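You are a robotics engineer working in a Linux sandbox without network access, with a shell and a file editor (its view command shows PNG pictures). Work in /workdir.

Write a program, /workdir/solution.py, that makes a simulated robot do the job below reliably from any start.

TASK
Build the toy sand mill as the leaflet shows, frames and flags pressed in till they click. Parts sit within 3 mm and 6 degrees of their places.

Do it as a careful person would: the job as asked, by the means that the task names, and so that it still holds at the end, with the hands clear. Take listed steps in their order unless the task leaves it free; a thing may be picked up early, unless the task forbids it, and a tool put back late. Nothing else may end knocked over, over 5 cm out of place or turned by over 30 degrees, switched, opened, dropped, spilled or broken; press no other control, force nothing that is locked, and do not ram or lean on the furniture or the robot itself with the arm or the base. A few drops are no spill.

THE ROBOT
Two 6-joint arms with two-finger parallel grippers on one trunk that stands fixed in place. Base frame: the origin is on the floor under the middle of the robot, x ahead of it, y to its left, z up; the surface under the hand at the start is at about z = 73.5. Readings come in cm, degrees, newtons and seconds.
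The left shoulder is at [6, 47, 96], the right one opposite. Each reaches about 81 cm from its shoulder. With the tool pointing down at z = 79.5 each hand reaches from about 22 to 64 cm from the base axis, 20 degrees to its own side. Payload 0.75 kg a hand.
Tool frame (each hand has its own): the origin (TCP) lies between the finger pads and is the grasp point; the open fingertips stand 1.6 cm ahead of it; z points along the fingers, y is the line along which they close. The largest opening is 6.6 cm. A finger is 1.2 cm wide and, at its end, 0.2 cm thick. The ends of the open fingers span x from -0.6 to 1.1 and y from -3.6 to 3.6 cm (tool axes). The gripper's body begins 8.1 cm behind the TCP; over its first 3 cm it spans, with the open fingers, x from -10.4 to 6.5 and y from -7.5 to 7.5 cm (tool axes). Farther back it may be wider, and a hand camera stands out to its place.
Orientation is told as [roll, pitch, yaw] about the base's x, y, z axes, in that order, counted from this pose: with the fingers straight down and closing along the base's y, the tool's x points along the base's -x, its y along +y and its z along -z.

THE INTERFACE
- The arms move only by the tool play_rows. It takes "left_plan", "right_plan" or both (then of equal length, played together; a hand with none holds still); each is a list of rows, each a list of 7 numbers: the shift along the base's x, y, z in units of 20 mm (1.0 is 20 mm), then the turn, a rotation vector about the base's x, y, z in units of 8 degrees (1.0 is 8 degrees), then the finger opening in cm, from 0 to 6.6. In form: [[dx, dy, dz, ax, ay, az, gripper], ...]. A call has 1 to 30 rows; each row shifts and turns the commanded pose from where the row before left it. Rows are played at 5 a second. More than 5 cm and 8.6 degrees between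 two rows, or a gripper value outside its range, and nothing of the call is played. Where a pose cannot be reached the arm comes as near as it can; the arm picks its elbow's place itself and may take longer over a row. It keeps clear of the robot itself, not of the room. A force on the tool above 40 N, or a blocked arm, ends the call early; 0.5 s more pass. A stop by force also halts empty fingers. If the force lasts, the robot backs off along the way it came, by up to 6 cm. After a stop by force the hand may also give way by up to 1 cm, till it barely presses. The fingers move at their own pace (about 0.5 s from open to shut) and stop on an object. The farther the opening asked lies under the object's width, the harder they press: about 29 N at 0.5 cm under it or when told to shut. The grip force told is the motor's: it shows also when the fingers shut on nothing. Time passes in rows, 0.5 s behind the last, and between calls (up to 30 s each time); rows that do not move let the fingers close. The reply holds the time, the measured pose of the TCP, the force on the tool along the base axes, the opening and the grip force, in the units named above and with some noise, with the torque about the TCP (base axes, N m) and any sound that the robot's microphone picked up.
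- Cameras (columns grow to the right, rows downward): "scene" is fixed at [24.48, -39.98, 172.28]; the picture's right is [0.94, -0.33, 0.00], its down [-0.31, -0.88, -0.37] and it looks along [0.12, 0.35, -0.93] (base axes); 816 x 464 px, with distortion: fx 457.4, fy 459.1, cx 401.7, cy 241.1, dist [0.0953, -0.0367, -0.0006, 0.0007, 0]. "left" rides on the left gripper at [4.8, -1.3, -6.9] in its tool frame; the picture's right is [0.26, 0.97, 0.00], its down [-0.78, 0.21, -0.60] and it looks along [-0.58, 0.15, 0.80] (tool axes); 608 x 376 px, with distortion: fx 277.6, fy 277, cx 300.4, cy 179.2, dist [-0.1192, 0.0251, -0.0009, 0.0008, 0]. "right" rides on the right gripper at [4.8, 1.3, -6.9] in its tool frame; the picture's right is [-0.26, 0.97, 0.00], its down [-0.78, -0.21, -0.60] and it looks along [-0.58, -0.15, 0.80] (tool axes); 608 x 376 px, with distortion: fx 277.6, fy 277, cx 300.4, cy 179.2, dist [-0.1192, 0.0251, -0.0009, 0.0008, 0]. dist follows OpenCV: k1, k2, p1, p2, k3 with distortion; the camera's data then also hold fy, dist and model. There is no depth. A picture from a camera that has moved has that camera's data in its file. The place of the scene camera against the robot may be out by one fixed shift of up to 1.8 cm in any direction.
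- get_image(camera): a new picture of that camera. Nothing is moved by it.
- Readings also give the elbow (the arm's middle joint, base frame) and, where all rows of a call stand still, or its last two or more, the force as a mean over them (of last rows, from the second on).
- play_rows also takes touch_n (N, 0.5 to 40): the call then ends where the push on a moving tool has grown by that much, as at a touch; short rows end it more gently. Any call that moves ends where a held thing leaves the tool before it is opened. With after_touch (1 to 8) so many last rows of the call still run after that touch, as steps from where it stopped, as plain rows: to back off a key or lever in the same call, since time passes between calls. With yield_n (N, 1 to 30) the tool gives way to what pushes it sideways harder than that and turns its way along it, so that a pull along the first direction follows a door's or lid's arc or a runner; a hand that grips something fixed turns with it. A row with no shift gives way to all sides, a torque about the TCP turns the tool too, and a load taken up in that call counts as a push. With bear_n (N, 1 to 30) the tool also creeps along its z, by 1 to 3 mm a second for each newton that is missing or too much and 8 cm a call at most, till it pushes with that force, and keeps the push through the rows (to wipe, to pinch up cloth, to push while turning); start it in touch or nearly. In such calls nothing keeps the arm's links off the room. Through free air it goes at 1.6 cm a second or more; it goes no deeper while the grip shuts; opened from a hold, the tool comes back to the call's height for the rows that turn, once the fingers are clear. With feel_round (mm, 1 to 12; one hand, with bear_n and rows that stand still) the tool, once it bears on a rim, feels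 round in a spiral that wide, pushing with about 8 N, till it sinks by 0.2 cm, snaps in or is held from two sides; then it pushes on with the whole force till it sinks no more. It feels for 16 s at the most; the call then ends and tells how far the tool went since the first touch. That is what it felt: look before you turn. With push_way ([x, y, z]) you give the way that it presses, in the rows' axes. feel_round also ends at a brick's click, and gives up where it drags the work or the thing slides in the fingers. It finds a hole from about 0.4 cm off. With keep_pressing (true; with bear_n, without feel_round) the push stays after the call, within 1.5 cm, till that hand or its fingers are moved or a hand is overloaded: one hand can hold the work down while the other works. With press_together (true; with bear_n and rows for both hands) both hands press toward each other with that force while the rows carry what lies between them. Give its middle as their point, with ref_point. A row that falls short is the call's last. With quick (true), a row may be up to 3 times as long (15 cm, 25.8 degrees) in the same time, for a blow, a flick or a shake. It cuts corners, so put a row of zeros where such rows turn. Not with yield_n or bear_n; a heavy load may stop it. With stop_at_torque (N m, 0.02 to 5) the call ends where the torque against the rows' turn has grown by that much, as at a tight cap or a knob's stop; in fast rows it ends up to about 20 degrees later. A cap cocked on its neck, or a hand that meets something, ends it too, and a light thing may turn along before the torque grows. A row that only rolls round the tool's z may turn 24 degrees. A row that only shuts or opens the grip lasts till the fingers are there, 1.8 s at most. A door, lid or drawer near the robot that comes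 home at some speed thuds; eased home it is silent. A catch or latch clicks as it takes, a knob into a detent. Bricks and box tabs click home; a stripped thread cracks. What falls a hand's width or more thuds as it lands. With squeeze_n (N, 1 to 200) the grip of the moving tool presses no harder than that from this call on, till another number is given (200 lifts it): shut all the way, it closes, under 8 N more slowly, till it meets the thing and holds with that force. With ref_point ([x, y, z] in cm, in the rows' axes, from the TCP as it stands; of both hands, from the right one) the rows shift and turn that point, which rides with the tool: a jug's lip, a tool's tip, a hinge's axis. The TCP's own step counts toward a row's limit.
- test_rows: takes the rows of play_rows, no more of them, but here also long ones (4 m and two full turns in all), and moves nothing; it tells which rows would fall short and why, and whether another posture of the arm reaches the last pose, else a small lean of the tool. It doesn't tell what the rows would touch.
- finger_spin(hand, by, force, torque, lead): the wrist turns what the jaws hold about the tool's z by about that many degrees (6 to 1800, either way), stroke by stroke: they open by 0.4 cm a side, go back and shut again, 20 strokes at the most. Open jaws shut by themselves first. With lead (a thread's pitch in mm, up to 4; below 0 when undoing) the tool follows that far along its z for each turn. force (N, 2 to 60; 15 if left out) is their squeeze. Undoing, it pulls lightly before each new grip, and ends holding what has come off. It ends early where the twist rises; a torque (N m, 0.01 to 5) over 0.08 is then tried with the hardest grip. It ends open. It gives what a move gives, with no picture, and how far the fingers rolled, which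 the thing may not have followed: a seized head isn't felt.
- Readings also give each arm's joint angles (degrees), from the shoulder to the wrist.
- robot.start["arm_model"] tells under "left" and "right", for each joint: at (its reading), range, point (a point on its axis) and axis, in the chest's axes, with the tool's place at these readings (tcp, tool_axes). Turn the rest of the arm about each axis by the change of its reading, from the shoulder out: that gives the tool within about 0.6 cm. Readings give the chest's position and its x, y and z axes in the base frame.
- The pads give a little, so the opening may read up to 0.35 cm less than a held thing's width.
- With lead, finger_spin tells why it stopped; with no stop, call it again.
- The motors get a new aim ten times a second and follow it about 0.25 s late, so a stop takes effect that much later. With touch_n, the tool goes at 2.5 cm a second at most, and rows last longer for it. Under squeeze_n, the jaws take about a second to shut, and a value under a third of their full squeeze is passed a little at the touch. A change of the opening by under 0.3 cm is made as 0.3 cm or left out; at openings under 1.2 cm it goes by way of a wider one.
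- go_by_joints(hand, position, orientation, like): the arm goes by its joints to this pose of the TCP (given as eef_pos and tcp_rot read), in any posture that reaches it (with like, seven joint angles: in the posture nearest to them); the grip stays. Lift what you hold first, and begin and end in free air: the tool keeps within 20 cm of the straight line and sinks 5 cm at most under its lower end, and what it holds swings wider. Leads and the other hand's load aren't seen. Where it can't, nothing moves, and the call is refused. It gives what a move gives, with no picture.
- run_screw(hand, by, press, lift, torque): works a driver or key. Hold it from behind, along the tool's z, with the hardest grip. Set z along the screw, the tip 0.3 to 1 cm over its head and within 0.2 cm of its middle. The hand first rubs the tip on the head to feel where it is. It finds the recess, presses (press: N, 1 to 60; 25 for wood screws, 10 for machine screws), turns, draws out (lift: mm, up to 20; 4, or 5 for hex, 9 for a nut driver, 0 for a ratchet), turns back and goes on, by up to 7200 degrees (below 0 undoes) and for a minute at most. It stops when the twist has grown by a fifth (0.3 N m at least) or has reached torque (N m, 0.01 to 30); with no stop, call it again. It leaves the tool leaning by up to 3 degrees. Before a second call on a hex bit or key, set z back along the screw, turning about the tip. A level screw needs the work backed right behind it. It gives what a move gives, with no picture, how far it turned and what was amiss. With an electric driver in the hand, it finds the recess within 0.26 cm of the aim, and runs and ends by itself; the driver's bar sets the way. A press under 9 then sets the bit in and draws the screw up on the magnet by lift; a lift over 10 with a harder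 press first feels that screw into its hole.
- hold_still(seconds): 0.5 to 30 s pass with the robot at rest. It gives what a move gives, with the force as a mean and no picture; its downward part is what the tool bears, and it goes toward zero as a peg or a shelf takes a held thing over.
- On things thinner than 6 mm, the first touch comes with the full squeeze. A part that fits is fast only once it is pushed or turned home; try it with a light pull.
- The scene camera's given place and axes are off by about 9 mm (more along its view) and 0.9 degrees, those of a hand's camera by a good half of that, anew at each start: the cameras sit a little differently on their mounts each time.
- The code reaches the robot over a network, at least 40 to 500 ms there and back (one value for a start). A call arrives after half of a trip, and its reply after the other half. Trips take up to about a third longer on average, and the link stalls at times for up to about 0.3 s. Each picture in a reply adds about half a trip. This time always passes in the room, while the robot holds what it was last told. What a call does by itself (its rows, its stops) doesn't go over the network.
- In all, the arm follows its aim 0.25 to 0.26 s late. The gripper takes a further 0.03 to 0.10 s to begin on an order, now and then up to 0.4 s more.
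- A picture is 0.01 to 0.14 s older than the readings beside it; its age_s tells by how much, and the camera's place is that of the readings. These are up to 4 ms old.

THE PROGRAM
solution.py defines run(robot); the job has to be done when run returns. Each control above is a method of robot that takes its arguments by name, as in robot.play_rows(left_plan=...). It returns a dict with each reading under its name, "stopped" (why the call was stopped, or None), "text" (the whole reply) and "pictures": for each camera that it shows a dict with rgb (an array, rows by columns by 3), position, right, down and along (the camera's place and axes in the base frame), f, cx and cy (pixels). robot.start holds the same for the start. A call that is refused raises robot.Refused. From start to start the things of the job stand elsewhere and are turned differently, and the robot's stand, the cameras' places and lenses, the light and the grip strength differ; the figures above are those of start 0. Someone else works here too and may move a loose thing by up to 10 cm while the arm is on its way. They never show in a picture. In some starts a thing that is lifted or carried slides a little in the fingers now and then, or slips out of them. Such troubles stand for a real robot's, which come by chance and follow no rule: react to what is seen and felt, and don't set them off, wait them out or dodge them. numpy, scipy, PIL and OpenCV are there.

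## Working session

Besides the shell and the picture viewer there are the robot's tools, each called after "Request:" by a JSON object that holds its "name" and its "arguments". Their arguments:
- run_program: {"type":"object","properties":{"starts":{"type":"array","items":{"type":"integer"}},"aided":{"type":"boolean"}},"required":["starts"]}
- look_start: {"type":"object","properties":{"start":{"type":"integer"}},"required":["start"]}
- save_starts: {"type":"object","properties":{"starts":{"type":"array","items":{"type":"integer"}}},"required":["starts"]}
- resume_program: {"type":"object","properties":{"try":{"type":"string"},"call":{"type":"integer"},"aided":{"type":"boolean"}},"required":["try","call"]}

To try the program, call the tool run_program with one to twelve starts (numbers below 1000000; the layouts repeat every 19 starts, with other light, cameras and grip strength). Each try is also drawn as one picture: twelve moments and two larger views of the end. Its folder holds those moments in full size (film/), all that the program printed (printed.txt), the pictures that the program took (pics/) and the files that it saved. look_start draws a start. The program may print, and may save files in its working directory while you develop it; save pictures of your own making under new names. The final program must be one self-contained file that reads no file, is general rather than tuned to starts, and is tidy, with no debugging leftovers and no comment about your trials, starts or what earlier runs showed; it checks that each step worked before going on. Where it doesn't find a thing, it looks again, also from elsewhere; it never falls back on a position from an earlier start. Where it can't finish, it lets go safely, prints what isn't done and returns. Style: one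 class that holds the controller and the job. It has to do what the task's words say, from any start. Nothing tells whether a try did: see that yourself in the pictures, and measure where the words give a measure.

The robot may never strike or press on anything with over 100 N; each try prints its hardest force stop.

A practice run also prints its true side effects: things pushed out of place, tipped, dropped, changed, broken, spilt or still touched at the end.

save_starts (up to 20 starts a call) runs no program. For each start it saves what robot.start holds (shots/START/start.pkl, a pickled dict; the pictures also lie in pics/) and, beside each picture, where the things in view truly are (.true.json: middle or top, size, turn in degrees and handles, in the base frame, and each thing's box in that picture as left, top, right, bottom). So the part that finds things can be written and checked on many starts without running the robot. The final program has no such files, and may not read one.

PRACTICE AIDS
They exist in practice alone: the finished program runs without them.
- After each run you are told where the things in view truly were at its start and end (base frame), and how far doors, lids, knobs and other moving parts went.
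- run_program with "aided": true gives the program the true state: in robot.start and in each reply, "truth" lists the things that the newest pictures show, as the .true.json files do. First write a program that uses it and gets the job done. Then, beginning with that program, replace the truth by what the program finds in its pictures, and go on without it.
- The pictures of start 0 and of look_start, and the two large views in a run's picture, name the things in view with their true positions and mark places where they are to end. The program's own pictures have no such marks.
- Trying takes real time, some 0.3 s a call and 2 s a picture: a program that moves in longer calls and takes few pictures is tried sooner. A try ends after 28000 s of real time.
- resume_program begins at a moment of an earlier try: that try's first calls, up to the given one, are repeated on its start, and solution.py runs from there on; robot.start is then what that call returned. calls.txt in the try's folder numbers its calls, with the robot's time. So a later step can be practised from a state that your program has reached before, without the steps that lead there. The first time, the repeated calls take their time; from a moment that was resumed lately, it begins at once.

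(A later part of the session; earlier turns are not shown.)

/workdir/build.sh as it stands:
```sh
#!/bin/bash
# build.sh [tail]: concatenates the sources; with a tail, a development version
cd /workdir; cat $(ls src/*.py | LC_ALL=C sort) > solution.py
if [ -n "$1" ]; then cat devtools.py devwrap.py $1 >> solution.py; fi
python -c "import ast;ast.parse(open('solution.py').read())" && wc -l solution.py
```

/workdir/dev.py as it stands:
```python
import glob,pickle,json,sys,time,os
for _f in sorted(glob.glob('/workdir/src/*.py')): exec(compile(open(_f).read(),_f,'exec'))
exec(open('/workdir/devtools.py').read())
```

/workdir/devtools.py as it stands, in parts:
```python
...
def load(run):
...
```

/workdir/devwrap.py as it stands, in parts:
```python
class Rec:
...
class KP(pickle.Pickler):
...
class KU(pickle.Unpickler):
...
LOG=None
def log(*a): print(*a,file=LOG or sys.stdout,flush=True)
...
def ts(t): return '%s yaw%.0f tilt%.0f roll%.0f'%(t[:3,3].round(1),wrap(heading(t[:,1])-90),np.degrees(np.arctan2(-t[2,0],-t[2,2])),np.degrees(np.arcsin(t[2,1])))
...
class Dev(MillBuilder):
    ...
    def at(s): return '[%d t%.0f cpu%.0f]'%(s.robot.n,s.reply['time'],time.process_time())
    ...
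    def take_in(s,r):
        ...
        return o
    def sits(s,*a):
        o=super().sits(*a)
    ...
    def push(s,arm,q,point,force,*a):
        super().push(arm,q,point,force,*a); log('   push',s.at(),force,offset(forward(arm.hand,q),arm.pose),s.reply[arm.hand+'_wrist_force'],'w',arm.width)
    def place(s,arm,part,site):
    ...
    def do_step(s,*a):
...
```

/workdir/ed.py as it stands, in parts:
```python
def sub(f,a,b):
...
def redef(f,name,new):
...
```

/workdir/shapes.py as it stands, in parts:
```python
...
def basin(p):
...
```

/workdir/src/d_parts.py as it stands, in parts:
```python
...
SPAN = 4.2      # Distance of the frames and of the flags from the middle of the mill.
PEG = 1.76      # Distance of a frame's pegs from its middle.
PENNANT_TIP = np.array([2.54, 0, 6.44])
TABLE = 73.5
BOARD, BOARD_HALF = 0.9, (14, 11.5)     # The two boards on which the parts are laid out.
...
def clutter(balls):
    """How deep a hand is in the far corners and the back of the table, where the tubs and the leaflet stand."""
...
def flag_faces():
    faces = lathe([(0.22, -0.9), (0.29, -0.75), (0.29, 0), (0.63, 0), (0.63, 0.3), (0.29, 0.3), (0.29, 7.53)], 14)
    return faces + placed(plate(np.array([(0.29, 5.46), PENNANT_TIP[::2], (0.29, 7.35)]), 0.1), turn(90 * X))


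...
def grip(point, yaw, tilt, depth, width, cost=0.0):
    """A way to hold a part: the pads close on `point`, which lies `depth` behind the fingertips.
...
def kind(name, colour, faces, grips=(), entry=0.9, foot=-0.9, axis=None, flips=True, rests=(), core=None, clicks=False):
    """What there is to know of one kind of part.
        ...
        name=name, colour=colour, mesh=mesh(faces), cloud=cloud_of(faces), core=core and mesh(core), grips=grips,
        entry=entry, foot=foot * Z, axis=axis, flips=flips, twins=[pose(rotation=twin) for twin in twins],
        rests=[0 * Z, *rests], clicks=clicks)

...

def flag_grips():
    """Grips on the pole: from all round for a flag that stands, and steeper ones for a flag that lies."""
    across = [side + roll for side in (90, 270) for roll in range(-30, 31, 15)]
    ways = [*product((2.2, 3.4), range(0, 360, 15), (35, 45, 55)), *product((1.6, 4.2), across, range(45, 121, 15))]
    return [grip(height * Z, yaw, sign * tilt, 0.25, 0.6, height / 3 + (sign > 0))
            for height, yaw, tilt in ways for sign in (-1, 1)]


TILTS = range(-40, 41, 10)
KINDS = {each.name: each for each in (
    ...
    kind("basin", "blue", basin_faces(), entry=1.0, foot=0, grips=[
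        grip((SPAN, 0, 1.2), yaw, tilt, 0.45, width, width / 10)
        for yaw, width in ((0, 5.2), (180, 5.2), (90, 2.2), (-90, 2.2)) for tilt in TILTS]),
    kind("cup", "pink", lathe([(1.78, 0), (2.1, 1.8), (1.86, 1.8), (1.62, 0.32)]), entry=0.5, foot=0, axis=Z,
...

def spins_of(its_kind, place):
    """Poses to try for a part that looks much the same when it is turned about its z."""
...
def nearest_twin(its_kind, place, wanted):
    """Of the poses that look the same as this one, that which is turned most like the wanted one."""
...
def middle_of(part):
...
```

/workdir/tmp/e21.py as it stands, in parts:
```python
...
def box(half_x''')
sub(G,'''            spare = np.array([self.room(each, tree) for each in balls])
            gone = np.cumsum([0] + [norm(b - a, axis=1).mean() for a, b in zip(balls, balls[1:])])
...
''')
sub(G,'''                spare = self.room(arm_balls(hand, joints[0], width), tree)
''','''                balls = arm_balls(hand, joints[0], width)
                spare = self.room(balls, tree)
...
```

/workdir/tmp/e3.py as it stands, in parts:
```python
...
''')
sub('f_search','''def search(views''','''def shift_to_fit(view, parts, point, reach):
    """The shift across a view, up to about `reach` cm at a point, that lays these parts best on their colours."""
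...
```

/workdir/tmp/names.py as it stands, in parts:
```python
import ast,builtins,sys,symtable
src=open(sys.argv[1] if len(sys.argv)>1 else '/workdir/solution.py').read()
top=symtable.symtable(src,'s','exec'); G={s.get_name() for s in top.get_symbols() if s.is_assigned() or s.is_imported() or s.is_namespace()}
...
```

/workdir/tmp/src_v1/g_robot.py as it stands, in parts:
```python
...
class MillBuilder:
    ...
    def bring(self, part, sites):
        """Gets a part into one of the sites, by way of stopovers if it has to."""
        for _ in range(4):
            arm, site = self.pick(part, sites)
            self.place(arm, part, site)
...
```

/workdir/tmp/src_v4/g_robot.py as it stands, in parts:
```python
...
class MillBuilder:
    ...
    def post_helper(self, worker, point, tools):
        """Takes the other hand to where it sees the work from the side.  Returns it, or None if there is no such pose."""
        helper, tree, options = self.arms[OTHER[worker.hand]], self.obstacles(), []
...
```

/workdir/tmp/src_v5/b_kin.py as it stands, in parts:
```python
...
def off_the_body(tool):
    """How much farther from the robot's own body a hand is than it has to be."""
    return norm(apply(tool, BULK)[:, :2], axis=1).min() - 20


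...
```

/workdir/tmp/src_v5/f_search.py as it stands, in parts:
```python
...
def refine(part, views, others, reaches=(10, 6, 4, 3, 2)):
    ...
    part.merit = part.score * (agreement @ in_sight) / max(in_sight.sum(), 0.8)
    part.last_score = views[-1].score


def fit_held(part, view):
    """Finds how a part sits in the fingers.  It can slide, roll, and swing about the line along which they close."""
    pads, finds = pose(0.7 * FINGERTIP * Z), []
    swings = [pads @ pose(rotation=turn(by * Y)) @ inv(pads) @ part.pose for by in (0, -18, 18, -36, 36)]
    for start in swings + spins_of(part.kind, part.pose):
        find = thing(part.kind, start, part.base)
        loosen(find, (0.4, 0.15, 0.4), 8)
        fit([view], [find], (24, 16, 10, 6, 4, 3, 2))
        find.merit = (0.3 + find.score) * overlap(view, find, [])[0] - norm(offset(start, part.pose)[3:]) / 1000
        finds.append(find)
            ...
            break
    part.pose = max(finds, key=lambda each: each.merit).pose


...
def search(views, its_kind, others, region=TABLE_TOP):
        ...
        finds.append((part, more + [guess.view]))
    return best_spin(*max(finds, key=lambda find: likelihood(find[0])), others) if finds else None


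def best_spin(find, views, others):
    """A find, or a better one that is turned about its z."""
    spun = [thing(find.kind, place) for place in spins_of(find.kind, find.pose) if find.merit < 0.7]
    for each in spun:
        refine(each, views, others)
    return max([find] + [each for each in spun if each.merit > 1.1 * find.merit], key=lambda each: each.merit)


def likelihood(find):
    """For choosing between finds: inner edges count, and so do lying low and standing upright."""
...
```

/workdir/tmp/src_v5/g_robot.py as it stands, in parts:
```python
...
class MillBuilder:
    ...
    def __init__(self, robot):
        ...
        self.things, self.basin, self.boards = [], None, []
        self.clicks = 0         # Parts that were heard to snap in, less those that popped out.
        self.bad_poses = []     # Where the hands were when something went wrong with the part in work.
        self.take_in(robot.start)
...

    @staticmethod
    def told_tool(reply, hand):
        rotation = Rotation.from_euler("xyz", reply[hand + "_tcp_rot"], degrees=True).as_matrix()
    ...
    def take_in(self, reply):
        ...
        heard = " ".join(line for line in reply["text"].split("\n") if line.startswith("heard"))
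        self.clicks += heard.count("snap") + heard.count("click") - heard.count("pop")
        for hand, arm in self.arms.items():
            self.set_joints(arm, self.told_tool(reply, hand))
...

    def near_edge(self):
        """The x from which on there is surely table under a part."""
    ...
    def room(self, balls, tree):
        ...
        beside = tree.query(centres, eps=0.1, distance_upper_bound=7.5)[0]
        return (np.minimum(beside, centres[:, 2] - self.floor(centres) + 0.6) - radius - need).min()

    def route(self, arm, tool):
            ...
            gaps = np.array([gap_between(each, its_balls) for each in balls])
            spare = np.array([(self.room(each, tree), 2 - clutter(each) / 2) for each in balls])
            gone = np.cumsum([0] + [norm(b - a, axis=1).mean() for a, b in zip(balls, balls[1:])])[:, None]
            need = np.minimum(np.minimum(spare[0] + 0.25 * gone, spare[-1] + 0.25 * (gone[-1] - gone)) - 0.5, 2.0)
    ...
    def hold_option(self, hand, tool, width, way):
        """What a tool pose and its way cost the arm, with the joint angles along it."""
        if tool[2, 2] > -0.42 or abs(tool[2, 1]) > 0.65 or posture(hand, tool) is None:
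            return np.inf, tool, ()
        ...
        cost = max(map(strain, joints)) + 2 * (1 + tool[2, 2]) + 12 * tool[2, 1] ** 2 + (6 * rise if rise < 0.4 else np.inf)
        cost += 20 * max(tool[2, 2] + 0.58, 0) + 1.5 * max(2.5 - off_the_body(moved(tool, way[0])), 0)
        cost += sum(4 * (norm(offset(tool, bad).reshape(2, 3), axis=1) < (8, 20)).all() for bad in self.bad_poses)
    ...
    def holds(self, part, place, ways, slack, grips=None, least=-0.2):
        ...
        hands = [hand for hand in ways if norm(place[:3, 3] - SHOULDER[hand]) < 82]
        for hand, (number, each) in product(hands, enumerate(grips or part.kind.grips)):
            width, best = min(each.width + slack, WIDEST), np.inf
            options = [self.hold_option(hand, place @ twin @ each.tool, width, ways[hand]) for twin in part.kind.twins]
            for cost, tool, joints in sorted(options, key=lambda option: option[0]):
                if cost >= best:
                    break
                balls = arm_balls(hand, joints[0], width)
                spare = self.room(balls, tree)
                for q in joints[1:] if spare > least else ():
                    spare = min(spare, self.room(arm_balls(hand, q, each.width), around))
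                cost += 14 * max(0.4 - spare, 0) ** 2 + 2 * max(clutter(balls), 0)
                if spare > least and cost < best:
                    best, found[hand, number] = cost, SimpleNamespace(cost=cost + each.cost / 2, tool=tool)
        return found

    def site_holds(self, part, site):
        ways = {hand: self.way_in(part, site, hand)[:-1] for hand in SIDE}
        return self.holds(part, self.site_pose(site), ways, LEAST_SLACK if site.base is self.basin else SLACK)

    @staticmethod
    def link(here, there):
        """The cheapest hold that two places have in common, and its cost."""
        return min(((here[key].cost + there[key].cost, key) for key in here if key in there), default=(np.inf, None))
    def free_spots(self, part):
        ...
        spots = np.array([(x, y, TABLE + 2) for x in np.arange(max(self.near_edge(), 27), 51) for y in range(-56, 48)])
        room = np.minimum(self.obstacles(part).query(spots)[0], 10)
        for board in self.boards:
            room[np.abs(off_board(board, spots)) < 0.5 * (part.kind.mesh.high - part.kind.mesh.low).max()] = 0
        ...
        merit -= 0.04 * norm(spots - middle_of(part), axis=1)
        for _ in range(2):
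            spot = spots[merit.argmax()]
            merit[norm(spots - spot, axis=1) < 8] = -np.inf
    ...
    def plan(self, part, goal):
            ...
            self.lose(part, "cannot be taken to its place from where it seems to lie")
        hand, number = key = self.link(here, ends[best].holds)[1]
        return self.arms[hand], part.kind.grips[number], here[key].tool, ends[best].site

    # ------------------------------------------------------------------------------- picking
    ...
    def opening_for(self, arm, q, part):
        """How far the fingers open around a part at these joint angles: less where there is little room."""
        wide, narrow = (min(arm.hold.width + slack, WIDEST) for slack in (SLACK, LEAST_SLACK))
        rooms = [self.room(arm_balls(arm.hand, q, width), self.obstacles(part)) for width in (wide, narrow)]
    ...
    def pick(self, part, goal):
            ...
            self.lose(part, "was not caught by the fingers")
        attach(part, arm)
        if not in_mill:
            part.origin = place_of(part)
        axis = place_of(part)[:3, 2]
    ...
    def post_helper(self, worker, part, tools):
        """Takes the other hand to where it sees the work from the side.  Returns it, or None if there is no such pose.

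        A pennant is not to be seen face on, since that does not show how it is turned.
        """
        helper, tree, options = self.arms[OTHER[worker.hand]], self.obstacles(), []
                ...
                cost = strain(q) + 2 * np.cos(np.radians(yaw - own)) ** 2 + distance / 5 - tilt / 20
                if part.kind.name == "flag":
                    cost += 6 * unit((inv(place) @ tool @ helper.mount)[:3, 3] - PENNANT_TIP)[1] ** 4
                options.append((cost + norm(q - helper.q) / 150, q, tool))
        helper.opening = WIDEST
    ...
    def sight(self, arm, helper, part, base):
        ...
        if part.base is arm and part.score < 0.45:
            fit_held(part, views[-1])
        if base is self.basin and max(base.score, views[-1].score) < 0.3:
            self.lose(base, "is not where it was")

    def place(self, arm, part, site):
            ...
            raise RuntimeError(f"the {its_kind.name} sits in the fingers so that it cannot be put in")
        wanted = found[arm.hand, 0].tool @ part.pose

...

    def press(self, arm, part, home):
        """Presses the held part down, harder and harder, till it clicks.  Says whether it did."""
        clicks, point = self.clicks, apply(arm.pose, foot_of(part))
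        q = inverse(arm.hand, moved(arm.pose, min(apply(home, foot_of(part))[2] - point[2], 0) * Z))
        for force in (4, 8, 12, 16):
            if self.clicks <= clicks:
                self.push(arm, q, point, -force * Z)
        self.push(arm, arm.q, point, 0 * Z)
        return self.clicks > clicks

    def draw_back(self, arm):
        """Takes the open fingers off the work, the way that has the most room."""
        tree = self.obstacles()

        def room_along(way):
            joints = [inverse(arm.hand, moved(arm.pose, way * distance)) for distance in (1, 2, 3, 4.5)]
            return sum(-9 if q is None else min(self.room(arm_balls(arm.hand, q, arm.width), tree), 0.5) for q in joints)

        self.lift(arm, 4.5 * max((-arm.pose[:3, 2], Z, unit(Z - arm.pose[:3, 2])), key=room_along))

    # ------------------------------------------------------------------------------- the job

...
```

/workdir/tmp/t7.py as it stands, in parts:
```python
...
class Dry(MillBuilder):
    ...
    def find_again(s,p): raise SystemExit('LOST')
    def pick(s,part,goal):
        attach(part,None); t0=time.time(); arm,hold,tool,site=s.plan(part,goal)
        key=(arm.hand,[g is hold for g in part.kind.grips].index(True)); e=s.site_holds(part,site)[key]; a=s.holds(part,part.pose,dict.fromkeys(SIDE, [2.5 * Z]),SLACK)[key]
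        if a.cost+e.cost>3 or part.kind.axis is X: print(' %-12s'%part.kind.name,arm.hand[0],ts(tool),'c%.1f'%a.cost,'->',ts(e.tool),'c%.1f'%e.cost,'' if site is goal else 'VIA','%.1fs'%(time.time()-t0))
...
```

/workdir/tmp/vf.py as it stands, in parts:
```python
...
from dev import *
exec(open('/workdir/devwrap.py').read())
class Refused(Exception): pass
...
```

```bash
cd /workdir && cat > tmp/e8.py <<'E'
import sys; sys.path.insert(0,'/workdir')
from ed import *
redef('d_parts','clutter','''
def off_the_clutter(points):
    """How far points, counted from the middle of the boards, are from the tubs, the leaflet and the side walls."""
    x, y, z = points[:, 0], np.abs(points[:, 1]), points[:, 2]
    tubs, leaflet = (11 - x, 42.5 - y, z - 11), (23 + 0.4 * z - x, y - 22, z - 28)
    return np.min([np.max(tubs, 0), np.max(leaflet, 0), 61.5 - y], 0)
''')
redef('d_parts','flag_grips','''
def flag_grips():
    """Grips on the pole, to stand a flag up, and grips on the pennant, whose flat sides fix how it is turned."""
    across = [side + roll for side in (90, 270) for roll in range(-30, 31, 15)]
    on_pole = [grip(height * Z, yaw, sign * tilt, 0.25, 0.6, height / 3 + 3 * (sign < 0 and tilt < 70))
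               for height, yaw, tilt, sign in product((1.6, 4.2), across, range(45, 121, 15), (-1, 1))]
    return on_pole + [grip((1.3, 0, 6.4), yaw, tilt, 0.4, PENNANT, cost) for yaw, tilt, cost in (
        (180, 0, 3), (180, 10, 1), (180, 20, 0), (180, 30, 0), (0, 0, 3), (0, -10, 3))]
''')
sub('d_parts','PENNANT_TIP = np.array([2.54, 0, 6.44])\n','PENNANT = 0.2   # Thickness of a pennant.\n')
sub('d_parts','PENNANT_TIP[::2], (0.29, 7.35)]), 0.1)','(2.54, 6.44), (0.29, 7.35)]), PENNANT / 2)')
sub('d_parts','''        grip((SPAN, 0, 1.2), yaw, tilt, 0.45, width, width / 10)
''','''        grip((x, 0, 1.2), yaw, tilt, 0.45, width, width / 10) for x in (-SPAN, SPAN)
''')
redef('d_parts','spins_of','''
def squared(place):
    """A flag's pose in the hand, spun so that its pennant lies flat between the pads."""
    return place @ pose(rotation=turn(wrap(2 * heading(place[1]) - 180) / 2 * Z))
''')
sub('f_search','''    swings = [pads @ pose(rotation=turn(by * Y)) @ inv(pads) @ part.pose for by in (0, -18, 18, -36, 36)]
    for start in swings + spins_of(part.kind, part.pose):
        find = thing(part.kind, start, part.base)
''','''    for by in (0, -18, 18, -36, 36):
        find = thing(part.kind, pads @ pose(rotation=turn(by * Y)) @ inv(pads) @ part.pose, part.base)
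''')
sub('f_search','- norm(offset(start, part.pose)[3:]) / 1000','- abs(by) / 500')
sub('f_search','''    part.pose = max(finds, key=lambda each: each.merit).pose
''','''    best = max(finds, key=lambda each: each.merit)
    part.pose, part.merit = best.pose, best.merit
''')
redef('f_search','best_spin','''
def best_spin(find, views, others):
    """A find or, of a flag, a better one that is turned about its pole."""
    spins = range(30, 360, 30) if find.kind.name == "flag" and find.merit < 0.7 else ()
    spun = [thing(find.kind, find.pose @ pose(rotation=turn(by * Z))) for by in spins]
    for each in spun:
        refine(each, views, others)
    return max([find] + [each for each in spun if each.merit > 1.1 * find.merit], key=lambda each: each.merit)
''')
G='g_robot'
sub(G,'''        self.clicks = 0         # Parts that were heard to snap in, less those that popped out.
''','''        self.snaps = self.pops = 0      # How often a part was heard to snap in, and to pop out again.
''')
sub(G,'''        self.clicks += heard.count("snap") + heard.count("click") - heard.count("pop")
''','''        self.snaps += heard.count("snap") + heard.count("click")
        self.pops += heard.count("pop")
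''')
redef(G,'near_edge','''
    def middle(self):
        return np.mean([board.pose[:3, 3] for board in self.boards], 0)

    def near_edge(self):
        """The x from which on there is surely table under a part."""
        return self.middle()[0] - BOARD_HALF[0] + 1.5
''')
sub(G,'''        return (np.minimum(beside, centres[:, 2] - self.floor(centres) + 0.6) - radius - need).min()
''','''        if self.boards:
            beside = np.minimum(beside, off_the_clutter(centres - self.middle()))
        return (np.minimum(beside, centres[:, 2] - self.floor(centres) + 0.6) - radius - need).min()
''')
sub(G,'''np.array([(self.room(each, tree), 2 - clutter(each) / 2) for each in balls])''','np.array([self.room(each, tree) for each in balls])')
sub(G,'''zip(balls, balls[1:])])[:, None]''','zip(balls, balls[1:])])')
sub(G,' + 2 * max(clutter(balls), 0)','')
sub(G,'''                balls = arm_balls(hand, joints[0], width)
                spare = self.room(balls, tree)
''','''                spare = self.room(arm_balls(hand, joints[0], width), tree)
''')
sub(G,'tool[2, 2] > -0.42 or','tool[2, 2] > -0.3 or')
sub(G,'cost += 20 * max(tool[2, 2] + 0.58, 0) +','cost += 40 * max(tool[2, 2] + 0.58, 0) + 60 * tool[2, 1] ** 4 +')
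sub(G,'''        for hand, (number, each) in product(hands, enumerate(grips or part.kind.grips)):
''','''        twins = [pose()] if part is self.basin else part.kind.twins
        for hand, each in product(hands, grips or part.kind.grips):
''')
sub(G,'for twin in part.kind.twins]\n            for cost','for twin in twins]\n            for cost')
sub(G,'found[hand, number] = cost, SimpleNamespace(cost=cost + each.cost / 2, tool=tool)','found[hand, id(each)] = cost, SimpleNamespace(cost=cost + each.cost / 2, tool=tool, grip=each)')
redef(G,'site_holds','''
    def site_holds(self, part, site):
        """The same for a site.  Into the mill a flag goes only by its pennant."""
        ways, in_mill = {hand: self.way_in(part, site, hand)[:-1] for hand in SIDE}, site.base is self.basin
        grips = [each for each in part.kind.grips if in_mill and each.width == PENNANT]
        return self.holds(part, self.site_pose(site), ways, LEAST_SLACK if in_mill else SLACK, grips)
''')
sub(G,'''        hand, number = key = self.link(here, ends[best].holds)[1]
        return self.arms[hand], part.kind.grips[number], here[key].tool, ends[best].site
''','''        key = self.link(here, ends[best].holds)[1]
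        return self.arms[key[0]], here[key].grip, here[key].tool, ends[best].site
''')
sub(G,'found[arm.hand, 0].tool','found[arm.hand, id(grip_now)].tool')
sub(G,'''        room = np.minimum(self.obstacles(part).query(spots)[0], 10)
''','''        room = np.min([self.obstacles(part).query(spots)[0], off_the_clutter(spots - self.middle()) - 6,
                       norm(spots[:, :2], axis=1) - 28], 0).clip(max=10)
''')
sub(G,'''        for _ in range(2):
            spot = spots''','''        for _ in range(4):
            spot = spots''')
sub(G,'''(min(arm.hold.width + slack, WIDEST) for slack in (SLACK, LEAST_SLACK))''','''np.clip(arm.hold.width + np.array([SLACK, LEAST_SLACK]), (2.2, 0), WIDEST)''')
sub(G,'''        attach(part, arm)
        if not in_mill:''','''        attach(part, arm)
        self.square_up(arm)
        if not in_mill:''')
sub(G,'''    @staticmethod
    def holding(arm):''','''    def square_up(self, arm):
        part = self.load_of(arm)
        if part and arm.hold.width == PENNANT:
            part.pose = squared(part.pose)

    @staticmethod
    def holding(arm):''')
sub(G,'''            fit_held(part, views[-1])
''','''            fit_held(part, views[-1])
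        self.square_up(arm)
''')
sub(G,'''Returns it, or None if there is no such pose.

        A pennant is not to be seen face on, since that does not show how it is turned.
        """''','''Returns it, or None if there is no such pose."""''')
sub(G,'''                if part.kind.name == "flag":
                    cost += 6 * unit((inv(place) @ tool @ helper.mount)[:3, 3] - PENNANT_TIP)[1] ** 4
''','')
redef(G,'press','''
    def press(self, arm, part, home):
        """Presses the held part down, harder and harder, till it clicks and all under it is fast.  Says whether it clicked.

        Where the mill gives way to one side under the push, the push leans back to the other.
        """
        snaps, point, side = self.snaps, apply(arm.pose, foot_of(part)), 0 * Z
        q = inverse(arm.hand, moved(arm.pose, min(apply(home, foot_of(part))[2] - point[2], 0) * Z))
        self.push(arm, q, point, -4 * Z)
        start = apply(arm.pose, foot_of(part))
        for force in range(7, 20, 2):
            if self.snaps == snaps or self.missing_clicks() >= 0:
                self.push(arm, q, point, side - force * Z)
                side = np.clip(side - 15 * (apply(arm.pose, foot_of(part)) - start), -3, 3) * (1, 1, 0)
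        self.push(arm, arm.q, point, 0 * Z)
        return self.snaps > snaps

    def missing_clicks(self):
        """How many of the frames and flags in the mill are not fast, by what was heard."""
        return sum(each.kind.clicks and each.seat is not None for each in self.things) - self.snaps + self.pops
''')
E
python tmp/e8.py && ./build.sh && python tmp/names.py; cat > tmp/t21.py <<'E'
import sys; sys.path.insert(0,'/workdir/tmp')
from vf import *
def dry(s,part,goal):
    for n in range(5):
        attach(part,None); t0=time.time()
        try: arm,hold,tool,site=s.plan(part,goal)
        except RuntimeError as e: print('   ',e); break
        dt=time.time()-t0
        key=(arm.hand,id(hold)); e=s.site_holds(part,site)[key]; a=s.holds(part,s.grounded(part),dict.fromkeys(SIDE, [2.5 * Z]),SLACK).get(key)
        print('   ',arm.hand[0],ts(tool),'c%.1f'%(a.cost if a else -1),'->',ts(e.tool),'c%.1f'%e.cost,inverse(arm.hand,e.tool).round() if site is goal else 'VIA','%.0fs'%dt,'h%.1f'%(hold.tool@pose(1.35*Z))[2,3],flush=True)
        part.base,part.pose=site.base,site.pose
        if site is goal: part.seat=goal.pose; break
if __name__=='__main__':
  for a in sys.argv[1:]:
    r=Run(a); s=r.state('step9'); s.bad_poses=[]
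    if s.basin.pose[0,0]<0: s.basin.pose=s.basin.pose@s.basin.kind.twins[1]
    for part,x in zip([t for t in s.things if t.kind.name=='flag'],(SPAN,-SPAN)):
        goal=s.site(pose((x,0,17.8)),s.basin,[t for t in s.things if t.kind.name=='white deck'])
        print(a,middle_of(part)-s.middle(),part.pose[:3,2].round(2),part.pose[:3,0].round(2))
        dry(s,part,goal)
E
python tmp/t21.py 019_start11 019_start12 019_start20 019_start21 019_start22 019_start25 019_start27 019_start7 | sed 's/  */ /g'
```

```text
1877 solution.py
unused local side finger_mesh
unused local middle hand_balls
unused local y frame_faces
unused local side finger_pixels
unused local side survey_poses
unused local point find
unused local tree route
unused local width route
unused local its_balls route
unused local points route
unused local top route
unused local tree stopovers
unused local yaws stopovers
unused local spot stopovers
unused local shift spot
unused local nearest set_basin
unused globals {'run'}
MillBuilder unused methods {'__init__'}
attrs {'reply', 'basin', 'arms', 'bad_poses', 'things', 'boards', 'mishaps', 'snaps', 'robot', 'pops'}
019_start11 [ 2.93 -33.75 1.34] [ 0.08 -1. -0.05] [ 0.99 0.08 -0.07]
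 r [ 45.9 -32.6 75.5] yaw-86 tilt-48 roll11 c4.8 -> [ 54.4 -18.8 81. ] yaw105 tilt45 roll0 c3.7 VIA 4s h4.4
 r [ 52.8 -18.1 83.2] yaw0 tilt20 roll0 c0.3 -> [39.5 -3.3 99. ] yaw136 tilt20 roll0 c2.1 [ 45. 44. 39. 20. 98. -88.] 0s h6.4
019_start11 [ 14.14 -28.9 1.08] [-0.11 -0.99 -0.07] [ 0.99 -0.1 -0.12]
 r [ 57.4 -23.6 76.5] yaw84 tilt4 roll7 c2.4 -> [ 41.4 -43.7 75.4] yaw-45 tilt2 roll0 c1.8 VIA 10s h1.3
 r [ 40.3 -42.8 74.7] yaw136 tilt-47 roll-15 c5.2 -> [ 54. -18.8 78.4] yaw75 tilt45 roll0 c2.4 VIA 3s h1.8
 r [ 52.6 -18.1 83.2] yaw0 tilt30 roll0 c0.8 -> [33.7 2.4 99. ] yaw136 tilt30 roll0 c2.1 [ 51. 44. 41. 30. 92. -83.] 0s h6.4
019_start12 [ 17.06 -37.15 0.4 ] [-0.07 -1. -0.03] [-0.98 0.08 -0.21]
 r [ 56.6 -37.2 75.6] yaw-94 tilt14 roll-3 c2.3 -> [ 31.9 -23.3 76.3] yaw46 tilt13 roll-15 c4.2 VIA 15s h1.9
 r [ 33. -22.7 75.7] yaw45 tilt-47 roll-0 c1.7 -> [ 48.5 -30.9 78.4] yaw-45 tilt45 roll0 c2.7 VIA 5s h1.8
 r [ 48. -32.5 83.2] yaw45 tilt20 roll0 c0.4 -> [39.2 -8.2 99.1] yaw135 tilt21 roll-0 c1.3 [ 42. 32. 59. 20. 90. -93.] 0s h6.4
019_start12 [ 5.75 -36.5 1.18] [ 0.2 0.98 -0.05] [ 0.98 -0.2 -0.03]
 r [ 43.1 -38.7 75.9] yaw78 tilt-33 roll2 c2.1 -> [ 48.3 -30.7 78.1] yaw-45 tilt60 roll0 c7.5 VIA 5s h1.9
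 r [ 48. -32.5 83.2] yaw45 tilt20 roll0 c0.4 -> [33.3 -2.2 99.2] yaw135 tilt21 roll-0 c1.3 [ 51. 33. 58. 20. 88. -84.] 0s h6.4
019_start20 [ -1.5 -43.19 0.53] [ 0.66 -0.75 -0.06] [-0.75 -0.66 -0.03]
 r [ 48.7 -49.1 75.1] yaw-49 tilt-33 roll2 c6.6 -> [ 59.7 -27.9 78.1] yaw-48 tilt60 roll0 c6.9 VIA 4s h1.9
 r [ 59.3 -29.6 83.2] yaw42 tilt20 roll0 c0.3 -> [41.6 -9.2 99. ] yaw135 tilt20 roll-0 c1.4 [ 39. 35. 53. 20. 93. -95.] 0s h6.4
019_start20 [ 15.92 -24.61 0. ] [-0.11 0.99 -0.06] [ 0.78 0.05 -0.63]
 the flag cannot be taken to its place from where it seems to lie
019_start21 [ 7.4 -27.79 1.5 ] [-0.12 0.99 -0.04] [-0.98 -0.13 -0.16]
 r [ 50. -38.8 76. ] yaw-82 tilt-27 roll24 c12.4 -> [ 26.7 -19.7 75.1] yaw-179 tilt-28 roll15 c4.1 VIA 24s h1.3
 r [ 28.7 -20. 74.8] yaw0 tilt-47 roll-0 c3.5 -> [ 51.8 -30.6 78.4] yaw95 tilt45 roll0 c2.5 VIA 3s h1.8
 r [ 50.3 -30. 83.2] yaw5 tilt20 roll0 c0.3 -> [ 39. -10.1 99. ] yaw135 tilt20 roll-0 c1.4 [ 40. 29. 64. 20. 89. -96.] 0s h6.4
019_start21 [ 13.37 -14.63 0.68] [ 0.59 -0.81 -0.02] [ 0.76 0.56 -0.34]
 r [ 54. -23.3 75.4] yaw-54 tilt-46 roll10 c5.0 -> [ 52.2 -30.5 78.4] yaw125 tilt45 roll0 c2.6 VIA 3s h1.8
 r [ 50.3 -30. 83.2] yaw5 tilt20 roll0 c0.3 -> [33.1 -4.2 99. ] yaw135 tilt20 roll-0 c1.3 [ 50. 29. 65. 20. 85. -87.] 0s h6.4
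019_start22 [ 9.43 -33.09 1.18] [ 0.95 0.3 -0.06] [-0.29 0.95 0.14]
 r [ 52.4 -31.2 76.4] yaw18 tilt-4 roll-7 c2.0 -> [ 47.1 -29.4 76.3] yaw91 tilt-2 roll-15 c3.1 VIA 15s h1.9
 r [ 47.4 -28.9 76.1] yaw-90 tilt47 roll0 c4.3 -> [ 54. -19.4 77.9] yaw-90 tilt-45 roll0 c3.5 VIA 4s h1.4
 r [ 52.5 -18.2 83.2] yaw0 tilt20 roll0 c0.3 -> [39. -3.2 99.1] yaw135 tilt21 roll-0 c1.7 [ 46. 42. 42. 21. 95. -87.] 0s h6.4
019_start22 [ 10.81 -16.49 1.29] [-0.01 1. -0.09] [-0.99 -0.02 -0.14]
 r [ 55.5 -12.4 76.1] yaw91 tilt10 roll-8 c3.3 -> [ 44.4 -29. 76.3] yaw0 tilt13 roll-0 c2.6 VIA 17s h4.5
 r [ 43. -29. 75.7] yaw0 tilt-47 roll-0 c1.7 -> [ 54. -19. 78.4] yaw90 tilt45 roll0 c2.3 VIA 4s h1.8
 r [ 52.3 -18.2 83.2] yaw0 tilt30 roll0 c0.8 -> [33.2 2.6 99.1] yaw135 tilt31 roll-0 c1.9 [ 51. 42. 44. 30. 90. -83.] 0s h6.4
019_start25 [ 22.6 -28.81 0.54] [ 1. 0.04 -0.06] [ 0.04 -1. -0.06]
 r [ 60.3 -30.3 75.5] yaw2 tilt-4 roll3 c1.9 -> [ 42.7 -21.4 76.3] yaw-45 tilt-2 roll-0 c1.9 VIA 11s h1.9
 r [ 43.3 -22. 75.7] yaw-45 tilt-47 roll-0 c1.9 -> [ 48.5 -31.5 78.4] yaw-45 tilt45 roll0 c2.7 VIA 5s h1.8
 r [ 48. -33. 83.2] yaw45 tilt20 roll0 c0.4 -> [39.3 -8.3 99. ] yaw135 tilt21 roll0 c1.3 [ 41. 32. 59. 20. 90. -94.] 0s h6.4
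019_start25 [ 3.94 -30.33 1.45] [-0.95 0.32 -0.08] [-0.31 -0.95 -0.08]
 r [ 44.1 -32. 76.3] yaw-18 tilt50 roll4 c11.2 -> [ 49.9 -24.4 77.9] yaw-45 tilt-45 roll0 c3.3 VIA 5s h1.4
 r [ 48.1 -24.6 83.2] yaw45 tilt20 roll0 c0.3 -> [33.4 -2.3 99.1] yaw135 tilt21 roll0 c1.3 [ 51. 33. 58. 20. 88. -85.] 0s h6.4
019_start27 [ 13.07 -17.42 0.92] [ 0.95 -0.3 -0.07] [ 0.26 0.91 -0.31]
 r [ 59. -19.1 76.2] yaw163 tilt-11 roll3 c3.2 -> [ 41.6 -46.5 75.3] yaw44 tilt-13 roll-15 c3.2 VIA 8s h1.3
 r [ 40.6 -48. 74.8] yaw-135 tilt-47 roll-0 c3.9 -> [ 58.3 -24.3 78.4] yaw90 tilt45 roll0 c2.3 VIA 4s h1.8
 r [ 56.9 -23.6 83.2] yaw-0 tilt20 roll0 c0.3 -> [39.8 -7.7 99. ] yaw135 tilt20 roll-0 c1.3 [ 42. 34. 55. 20. 92. -93.] 0s h6.4
019_start27 [ -8.2 -40.49 0.43] [-0.98 0.2 -0.06] [-0.19 -0.98 -0.05]
 r [ 38.3 -40.8 74.7] yaw169 tilt-48 roll-3 c7.9 -> [ 58.3 -24.3 81. ] yaw90 tilt45 roll0 c7.1 VIA 3s h4.4
 r [ 56.9 -23.6 83.2] yaw-0 tilt20 roll0 c0.3 -> [33.8 -1.8 99.1] yaw135 tilt20 roll-0 c1.3 [ 51. 35. 55. 20. 89. -85.] 0s h6.4
019_start7 [ 3.44 -31.25 1.37] [ 0.05 -1. -0.06] [ 1. 0.05 -0.05]
 r [ 41.2 -42.9 75.7] yaw-87 tilt-48 roll-3 c2.0 -> [ 49.1 -34.1 78.4] yaw134 tilt45 roll0 c2.8 VIA 5s h1.8
 r [ 47.5 -34.5 83.2] yaw44 tilt20 roll0 c0.4 -> [ 38.6 -14.2 99. ] yaw129 tilt20 roll1 c1.3 [ 37. 21. 76. 20. 84. -95.] 0s h6.4
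019_start7 [ 16.28 -26.88 0.44] [-0.08 0.99 -0.07] [ 1. 0.08 -0.04]
 r [ 54.1 -39.6 74.9] yaw95 tilt-49 roll2 c2.4 -> [ 48. -33. 78.4] yaw-46 tilt45 roll0 c2.8 VIA 5s h1.8
 r [ 47.5 -34.5 83.2] yaw44 tilt20 roll0 c0.4 -> [33.3 -7.7 98.9] yaw129 tilt20 roll1 c1.3 [ 47. 22. 75. 20. 81. -85.] 0s h6.4
```

```bash
cd /workdir && grep -B4 -A1 "out of reach" runs/019_start21/log.txt | cut -c1-420; grep -h "out of reach" runs/01[4-9]*/log.txt | grep '!!' | cut -c1-300; python - <<'E'
import re,glob
from dev import *
# nearest-to-body poses that were reached
out=[]
for d in glob.glob('runs/01[89]*'):
    for r in load(d)[1:]:
        if r[0]!='play_rows' or 'out of reach' in r[2]['text']: continue
        for h in SIDE:
            if h+'_plan' in r[1]:
                t=MillBuilder.told_tool(r[2],h); B=apply(t,BULK); k=B[:,0].argmin(); out.append((round(B[k,0]),*B[k,1:].round(),k,d[-11:]))
print(*sorted(set(out))[:14],sep='\n')
E
```

```text
    nudge [-0.02  0.03 -0.11  0.7  -0.89 -0.23]
    nudge [-0.27 -0.02 -0.65  0.4  -0.12 -0.31]
    nudge [-0.33 -0.03 -0.64  0.06  0.43 -0.28]
  fit#83 flag held s0.94 n77 [-0.02  0.24  0.23 -7.13  3.48 -3.39] | views [0.94]
  !! [408 t599 cpu141] ["right hand out of reach, approached as far as the arm can: row 16 (row 16: the arm would meet the robot's body; short by 1.0 cm and 0.0 degrees)"]
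 placed [409 t600 cpu141] flag [4.29 0.17] [-1.14 -0.01  1.  ] [-42.5  53.5 -68.8] TRUE [26.47  1.24  0.8 ] y79 t90 [ 31.41 -11.65   3.7 ] y-128 t92 basin [35.5, -5.3, 74.3] -44.0
MISHAP [409 t600 cpu141] the right arm stopped short: out of reach
  travel [411 t611 cpu141] r [ 49.  -39.8  79.5] yaw-83 tilt-24 roll16 q [ -2.  28. 111.  45.  38.  42.] err 0.2 0.4
  !! [68 t132 cpu62] ["right hand out of reach, approached as far as the arm can: row 21 (row 21: the arm would meet the robot's body; short by 1.1 cm and 1.0 degrees)"]
  !! [97 t176 cpu65] ["right hand out of reach, approached as far as the arm can: row 1 (row 1: the arm would meet the robot's body; short by 1.4 cm and 0.0 degrees)"]
  !! [125 t217 cpu68] ["right hand out of reach, approached as far as the arm can: row 1 (row 1: the arm would meet the robot's body; short by 1.7 cm and 1.0 degrees)"]
  !! [152 t258 cpu71] ["right hand out of reach, approached as far as the arm can: row 1 (row 1: the arm would meet the robot's body; short by 1.7 cm and 2.0 degrees)"]
  !! [182 t302 cpu74] ["right hand out of reach, approached as far as the arm can: row 1 (row 1: the arm would meet the robot's body; short by 1.7 cm and 2.0 degrees)"]
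  !! [857 t1248 cpu155] ['right hand out of reach, approached as far as the arm can: row 1 (row 1: the arm is stretched; short by 0.8 cm and 0.0 degrees)']
  !! [408 t599 cpu141] ["right hand out of reach, approached as far as the arm can: row 16 (row 16: the arm would meet the robot's body; short by 1.0 cm and 0.0 degrees)"]
(15, np.float64(-17.0), np.float64(107.0), np.int64(2), '/018_start8')
(15, np.float64(13.0), np.float64(111.0), np.int64(1), '019_start12')
(16, np.float64(-18.0), np.float64(102.0), np.int64(2), '/019_start7')
(16, np.float64(-17.0), np.float64(101.0), np.int64(2), '/019_start7')
(16, np.float64(-11.0), np.float64(98.0), np.int64(2), '019_start21')
(17, np.float64(-13.0), np.float64(99.0), np.int64(2), '019_start25')
(17, np.float64(-12.0), np.float64(101.0), np.int64(2), '019_start25')
(17, np.float64(-12.0), np.float64(102.0), np.int64(2), '019_start27')
(17, np.float64(-11.0), np.float64(98.0), np.int64(2), '019_start12')
(17, np.float64(-11.0), np.float64(98.0), np.int64(2), '019_start25')
(17, np.float64(-9.0), np.float64(113.0), np.int64(0), '018_start14')
(17, np.float64(28.0), np.float64(96.0), np.int64(1), '019_start12')
(18, np.float64(-14.0), np.float64(101.0), np.int64(0), '/018_start8')
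(18, np.float64(-14.0), np.float64(101.0), np.int64(4), '019_start21')
```

```bash
cd /workdir && cat > tmp/e9.py <<'E'
import sys; sys.path.insert(0,'/workdir')
from ed import *
sub('b_kin','''    return norm(apply(tool, BULK)[:, :2], axis=1).min() - 20
''','''    x, y, _ = apply(tool, BULK).T
    return min(np.hypot(x, y).min() - 20, x.min() - 14.5)
''')
redef('d_parts','squared','''
def squared(place, normal):
    """A flag's pose, spun so that its pennant lies flat on a surface with this normal."""
    return place @ pose(rotation=turn(wrap(2 * heading(normal @ place[:3, :3]) - 180) / 2 * Z))
''')
sub('g_robot','squared(part.pose)','squared(part.pose, Y)')
sub('f_search','''    part.last_score = views[-1].score
''','''    part.last_score = views[-1].score
    if part.kind.name == "flag" and part.pose[2, 2] < 0.7:
        part.pose = squared(part.pose, Z)
''')
sub('devwrap.py','''    def sits(s,*a):''','''    def pick(s,part,goal):
        o=super().pick(part,goal); log(' picked',s.at(),'w',o[0].width,'m%.2f'%part.merit,offset(inv(o[0].hold.tool),nearest_twin(part.kind,part.pose,inv(o[0].hold.tool)))); return o
    def sits(s,*a):''')
sub('devwrap.py','offset(forward(arm.hand,q),arm.pose),s.reply','apply(arm.pose@inv(forward(arm.hand,q)),point)-point,offset(forward(arm.hand,q),arm.pose),s.reply')
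E
python tmp/e9.py
cat > mkres.sh <<'E'
#!/bin/bash
# mkres.sh RUN STEP : development build that goes on from a saved step
cd /workdir; cat > tmp/t_res.py <<F

def run(robot):
    global LOG
    cv2.setNumThreads(1); b=Dev.__new__(Dev); LOG=open('log.txt','w')
    vars(b).update(KU(io.BytesIO(bytes.fromhex('$(python - <<G
import sys; sys.path.insert(0,'tmp')
from vf import *
s=Run('$1').state('step$2'); d={k:v for k,v in vars(s).items() if k not in('mishaps','reply','trace')}
f=io.BytesIO(); KP(f).dump(d); print(f.getvalue().hex())
G
)'))).load())
    b.robot=Rec(robot); b.mishaps=(RuntimeError,robot.Refused); DEV.b=b; DEV.f=open('fits.pkl','wb'); b.notes=[]
    b.snaps=b.pops=0; b.snaps=b.missing_clicks(); b.take_in(robot.start)
    for t in b.things:
        if t.kind.name=='flag' and t.pose[2,2]<.7: t.pose=squared(t.pose,Z)
    try:
        for step in list(b.steps())[$2:${3:-99}]: b.do_step(*step)
    except Exception: log(traceback.format_exc()); print('FAILED at step',b.k,traceback.format_exc().split('\n')[-2])
    log('END',b.at()); print(b.at(),'; '.join(b.notes)[:600])
F
./build.sh tmp/t_res.py; grep "^STEP $2 " runs/$1/log.txt
E
chmod +x mkres.sh; ./mkres.sh 019_start11 9 11; sed -n 366,371p runs/019_start11/calls.txt | cut -c1-100;  python tmp/t21.py 019_start20 | sed 's/  */ /g'
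```

```text
2040 solution.py
STEP 9 flag [368 t508 cpu104]
366 507.5 s play_rows
367 507.6 s get_image
368 507.8 s get_image
369 527.6 s play_rows
370 527.7 s get_image
371 530.9 s play_rows
019_start20 [ -1.5 -43.19 0.53] [ 0.66 -0.75 -0.06] [-0.75 -0.66 -0.03]
 r [ 48.7 -49.1 75.1] yaw-49 tilt-33 roll2 c6.6 -> [ 59.7 -27.9 78.1] yaw-48 tilt60 roll0 c6.9 VIA 4s h1.9
 r [ 59.3 -29.6 83.2] yaw42 tilt20 roll0 c0.3 -> [41.6 -9.2 99. ] yaw135 tilt20 roll-0 c1.4 [ 39. 35. 53. 20. 93. -95.] 0s h6.4
019_start20 [ 15.92 -24.61 0. ] [-0.11 0.99 -0.06] [ 0.78 0.05 -0.63]
 the flag cannot be taken to its place from where it seems to lie
```

Request:
{"name": "resume_program", "arguments": {"try": "019_start11", "call": 368, "aided": true}}

```text
start 11: the program ran to its end; ended at 801 s after 217 calls; force stops 0; side effects: none; picture: runs/020_start11/film.png
truly, at the start (base frame, cm): blue mill basin middle [54.2, 5.7, 74.3], turned -84.0 degrees; pink catch cup middle [45.5, 24.9, 75.3], turned 92.0 degrees; large yellow wheel middle [34.6, -17.7, 78.1], turned -90.0 degrees; green mill deck middle [33.5, 33.6, 75.0], turned -92.0 degrees; small purple wheel middle [44.1, -17.7, 77.4], turned -90.0 degrees; white mill deck middle [42.4, 40.8, 74.9], turned 110.0 degrees; red mill funnel middle [39.7, -31.4, 76.9], turned -95.0 degrees; yellow mill sieve middle [53.0, -38.5, 74.8], turned -74.0 degrees; tall red frame middle [52.7, 37.1, 79.6], turned -92.0 degrees; tall red frame middle [52.2, 25.5, 79.6], turned -92.0 degrees; short orange frame middle [52.5, 31.3, 78.5], turned -92.0 degrees; short orange frame middle [52.0, 19.7, 78.5], turned -92.0 degrees; green flag middle [57.6, -25.7, 74.8], turned -6.0 degrees; green flag middle [46.6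, -30.6, 74.8], turned 5.0 degrees; frame board middle [43.4, 28.8, 74.5], turned -92.0 degrees; wheel board middle [44.0, -22.5, 76.0], turned -90.0 degrees
truly, at the end (base frame, cm): blue mill basin middle [35.5, 0.7, 74.3], turned -45.0 degrees; pink catch cup middle [35.5, 0.6, 74.8], turned 76.0 degrees; large yellow wheel middle [35.5, 0.8, 79.3], turned -45.0 degrees; green mill deck middle [35.5, 0.6, 83.7], turned -44.0 degrees; small purple wheel middle [35.5, 0.6, 87.2], turned -44.0 degrees; white mill deck middle [35.4, 0.6, 90.7], turned 136.0 degrees; red mill funnel middle [39.6, -31.4, 76.9], turned -95.0 degrees; yellow mill sieve middle [53.0, -38.5, 74.8], turned -74.0 degrees; tall red frame middle [38.5, -2.3, 79.1], turned -45.0 degrees; tall red frame middle [32.5, 3.6, 79.1], turned -45.0 degrees; short orange frame middle [38.5, -2.3, 87.2], turned -44.0 degrees; short orange frame middle [32.5, 3.5, 87.2], turned -44.0 degrees; green flag middle [33.1, 2.8, 94.7], turned -46.0 degrees; green flag middle [39.1, -3.1, 94.7], turned -45.0 degrees; frame board middle [43.4, 28.8, 74.5], turned -92.0 degrees; wheel board middle [43.9, -22.5, 76.0], turned -90.0 degrees
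[217 t801 cpu41] 9:miss; 10:miss; 10:miss; 10:miss
```

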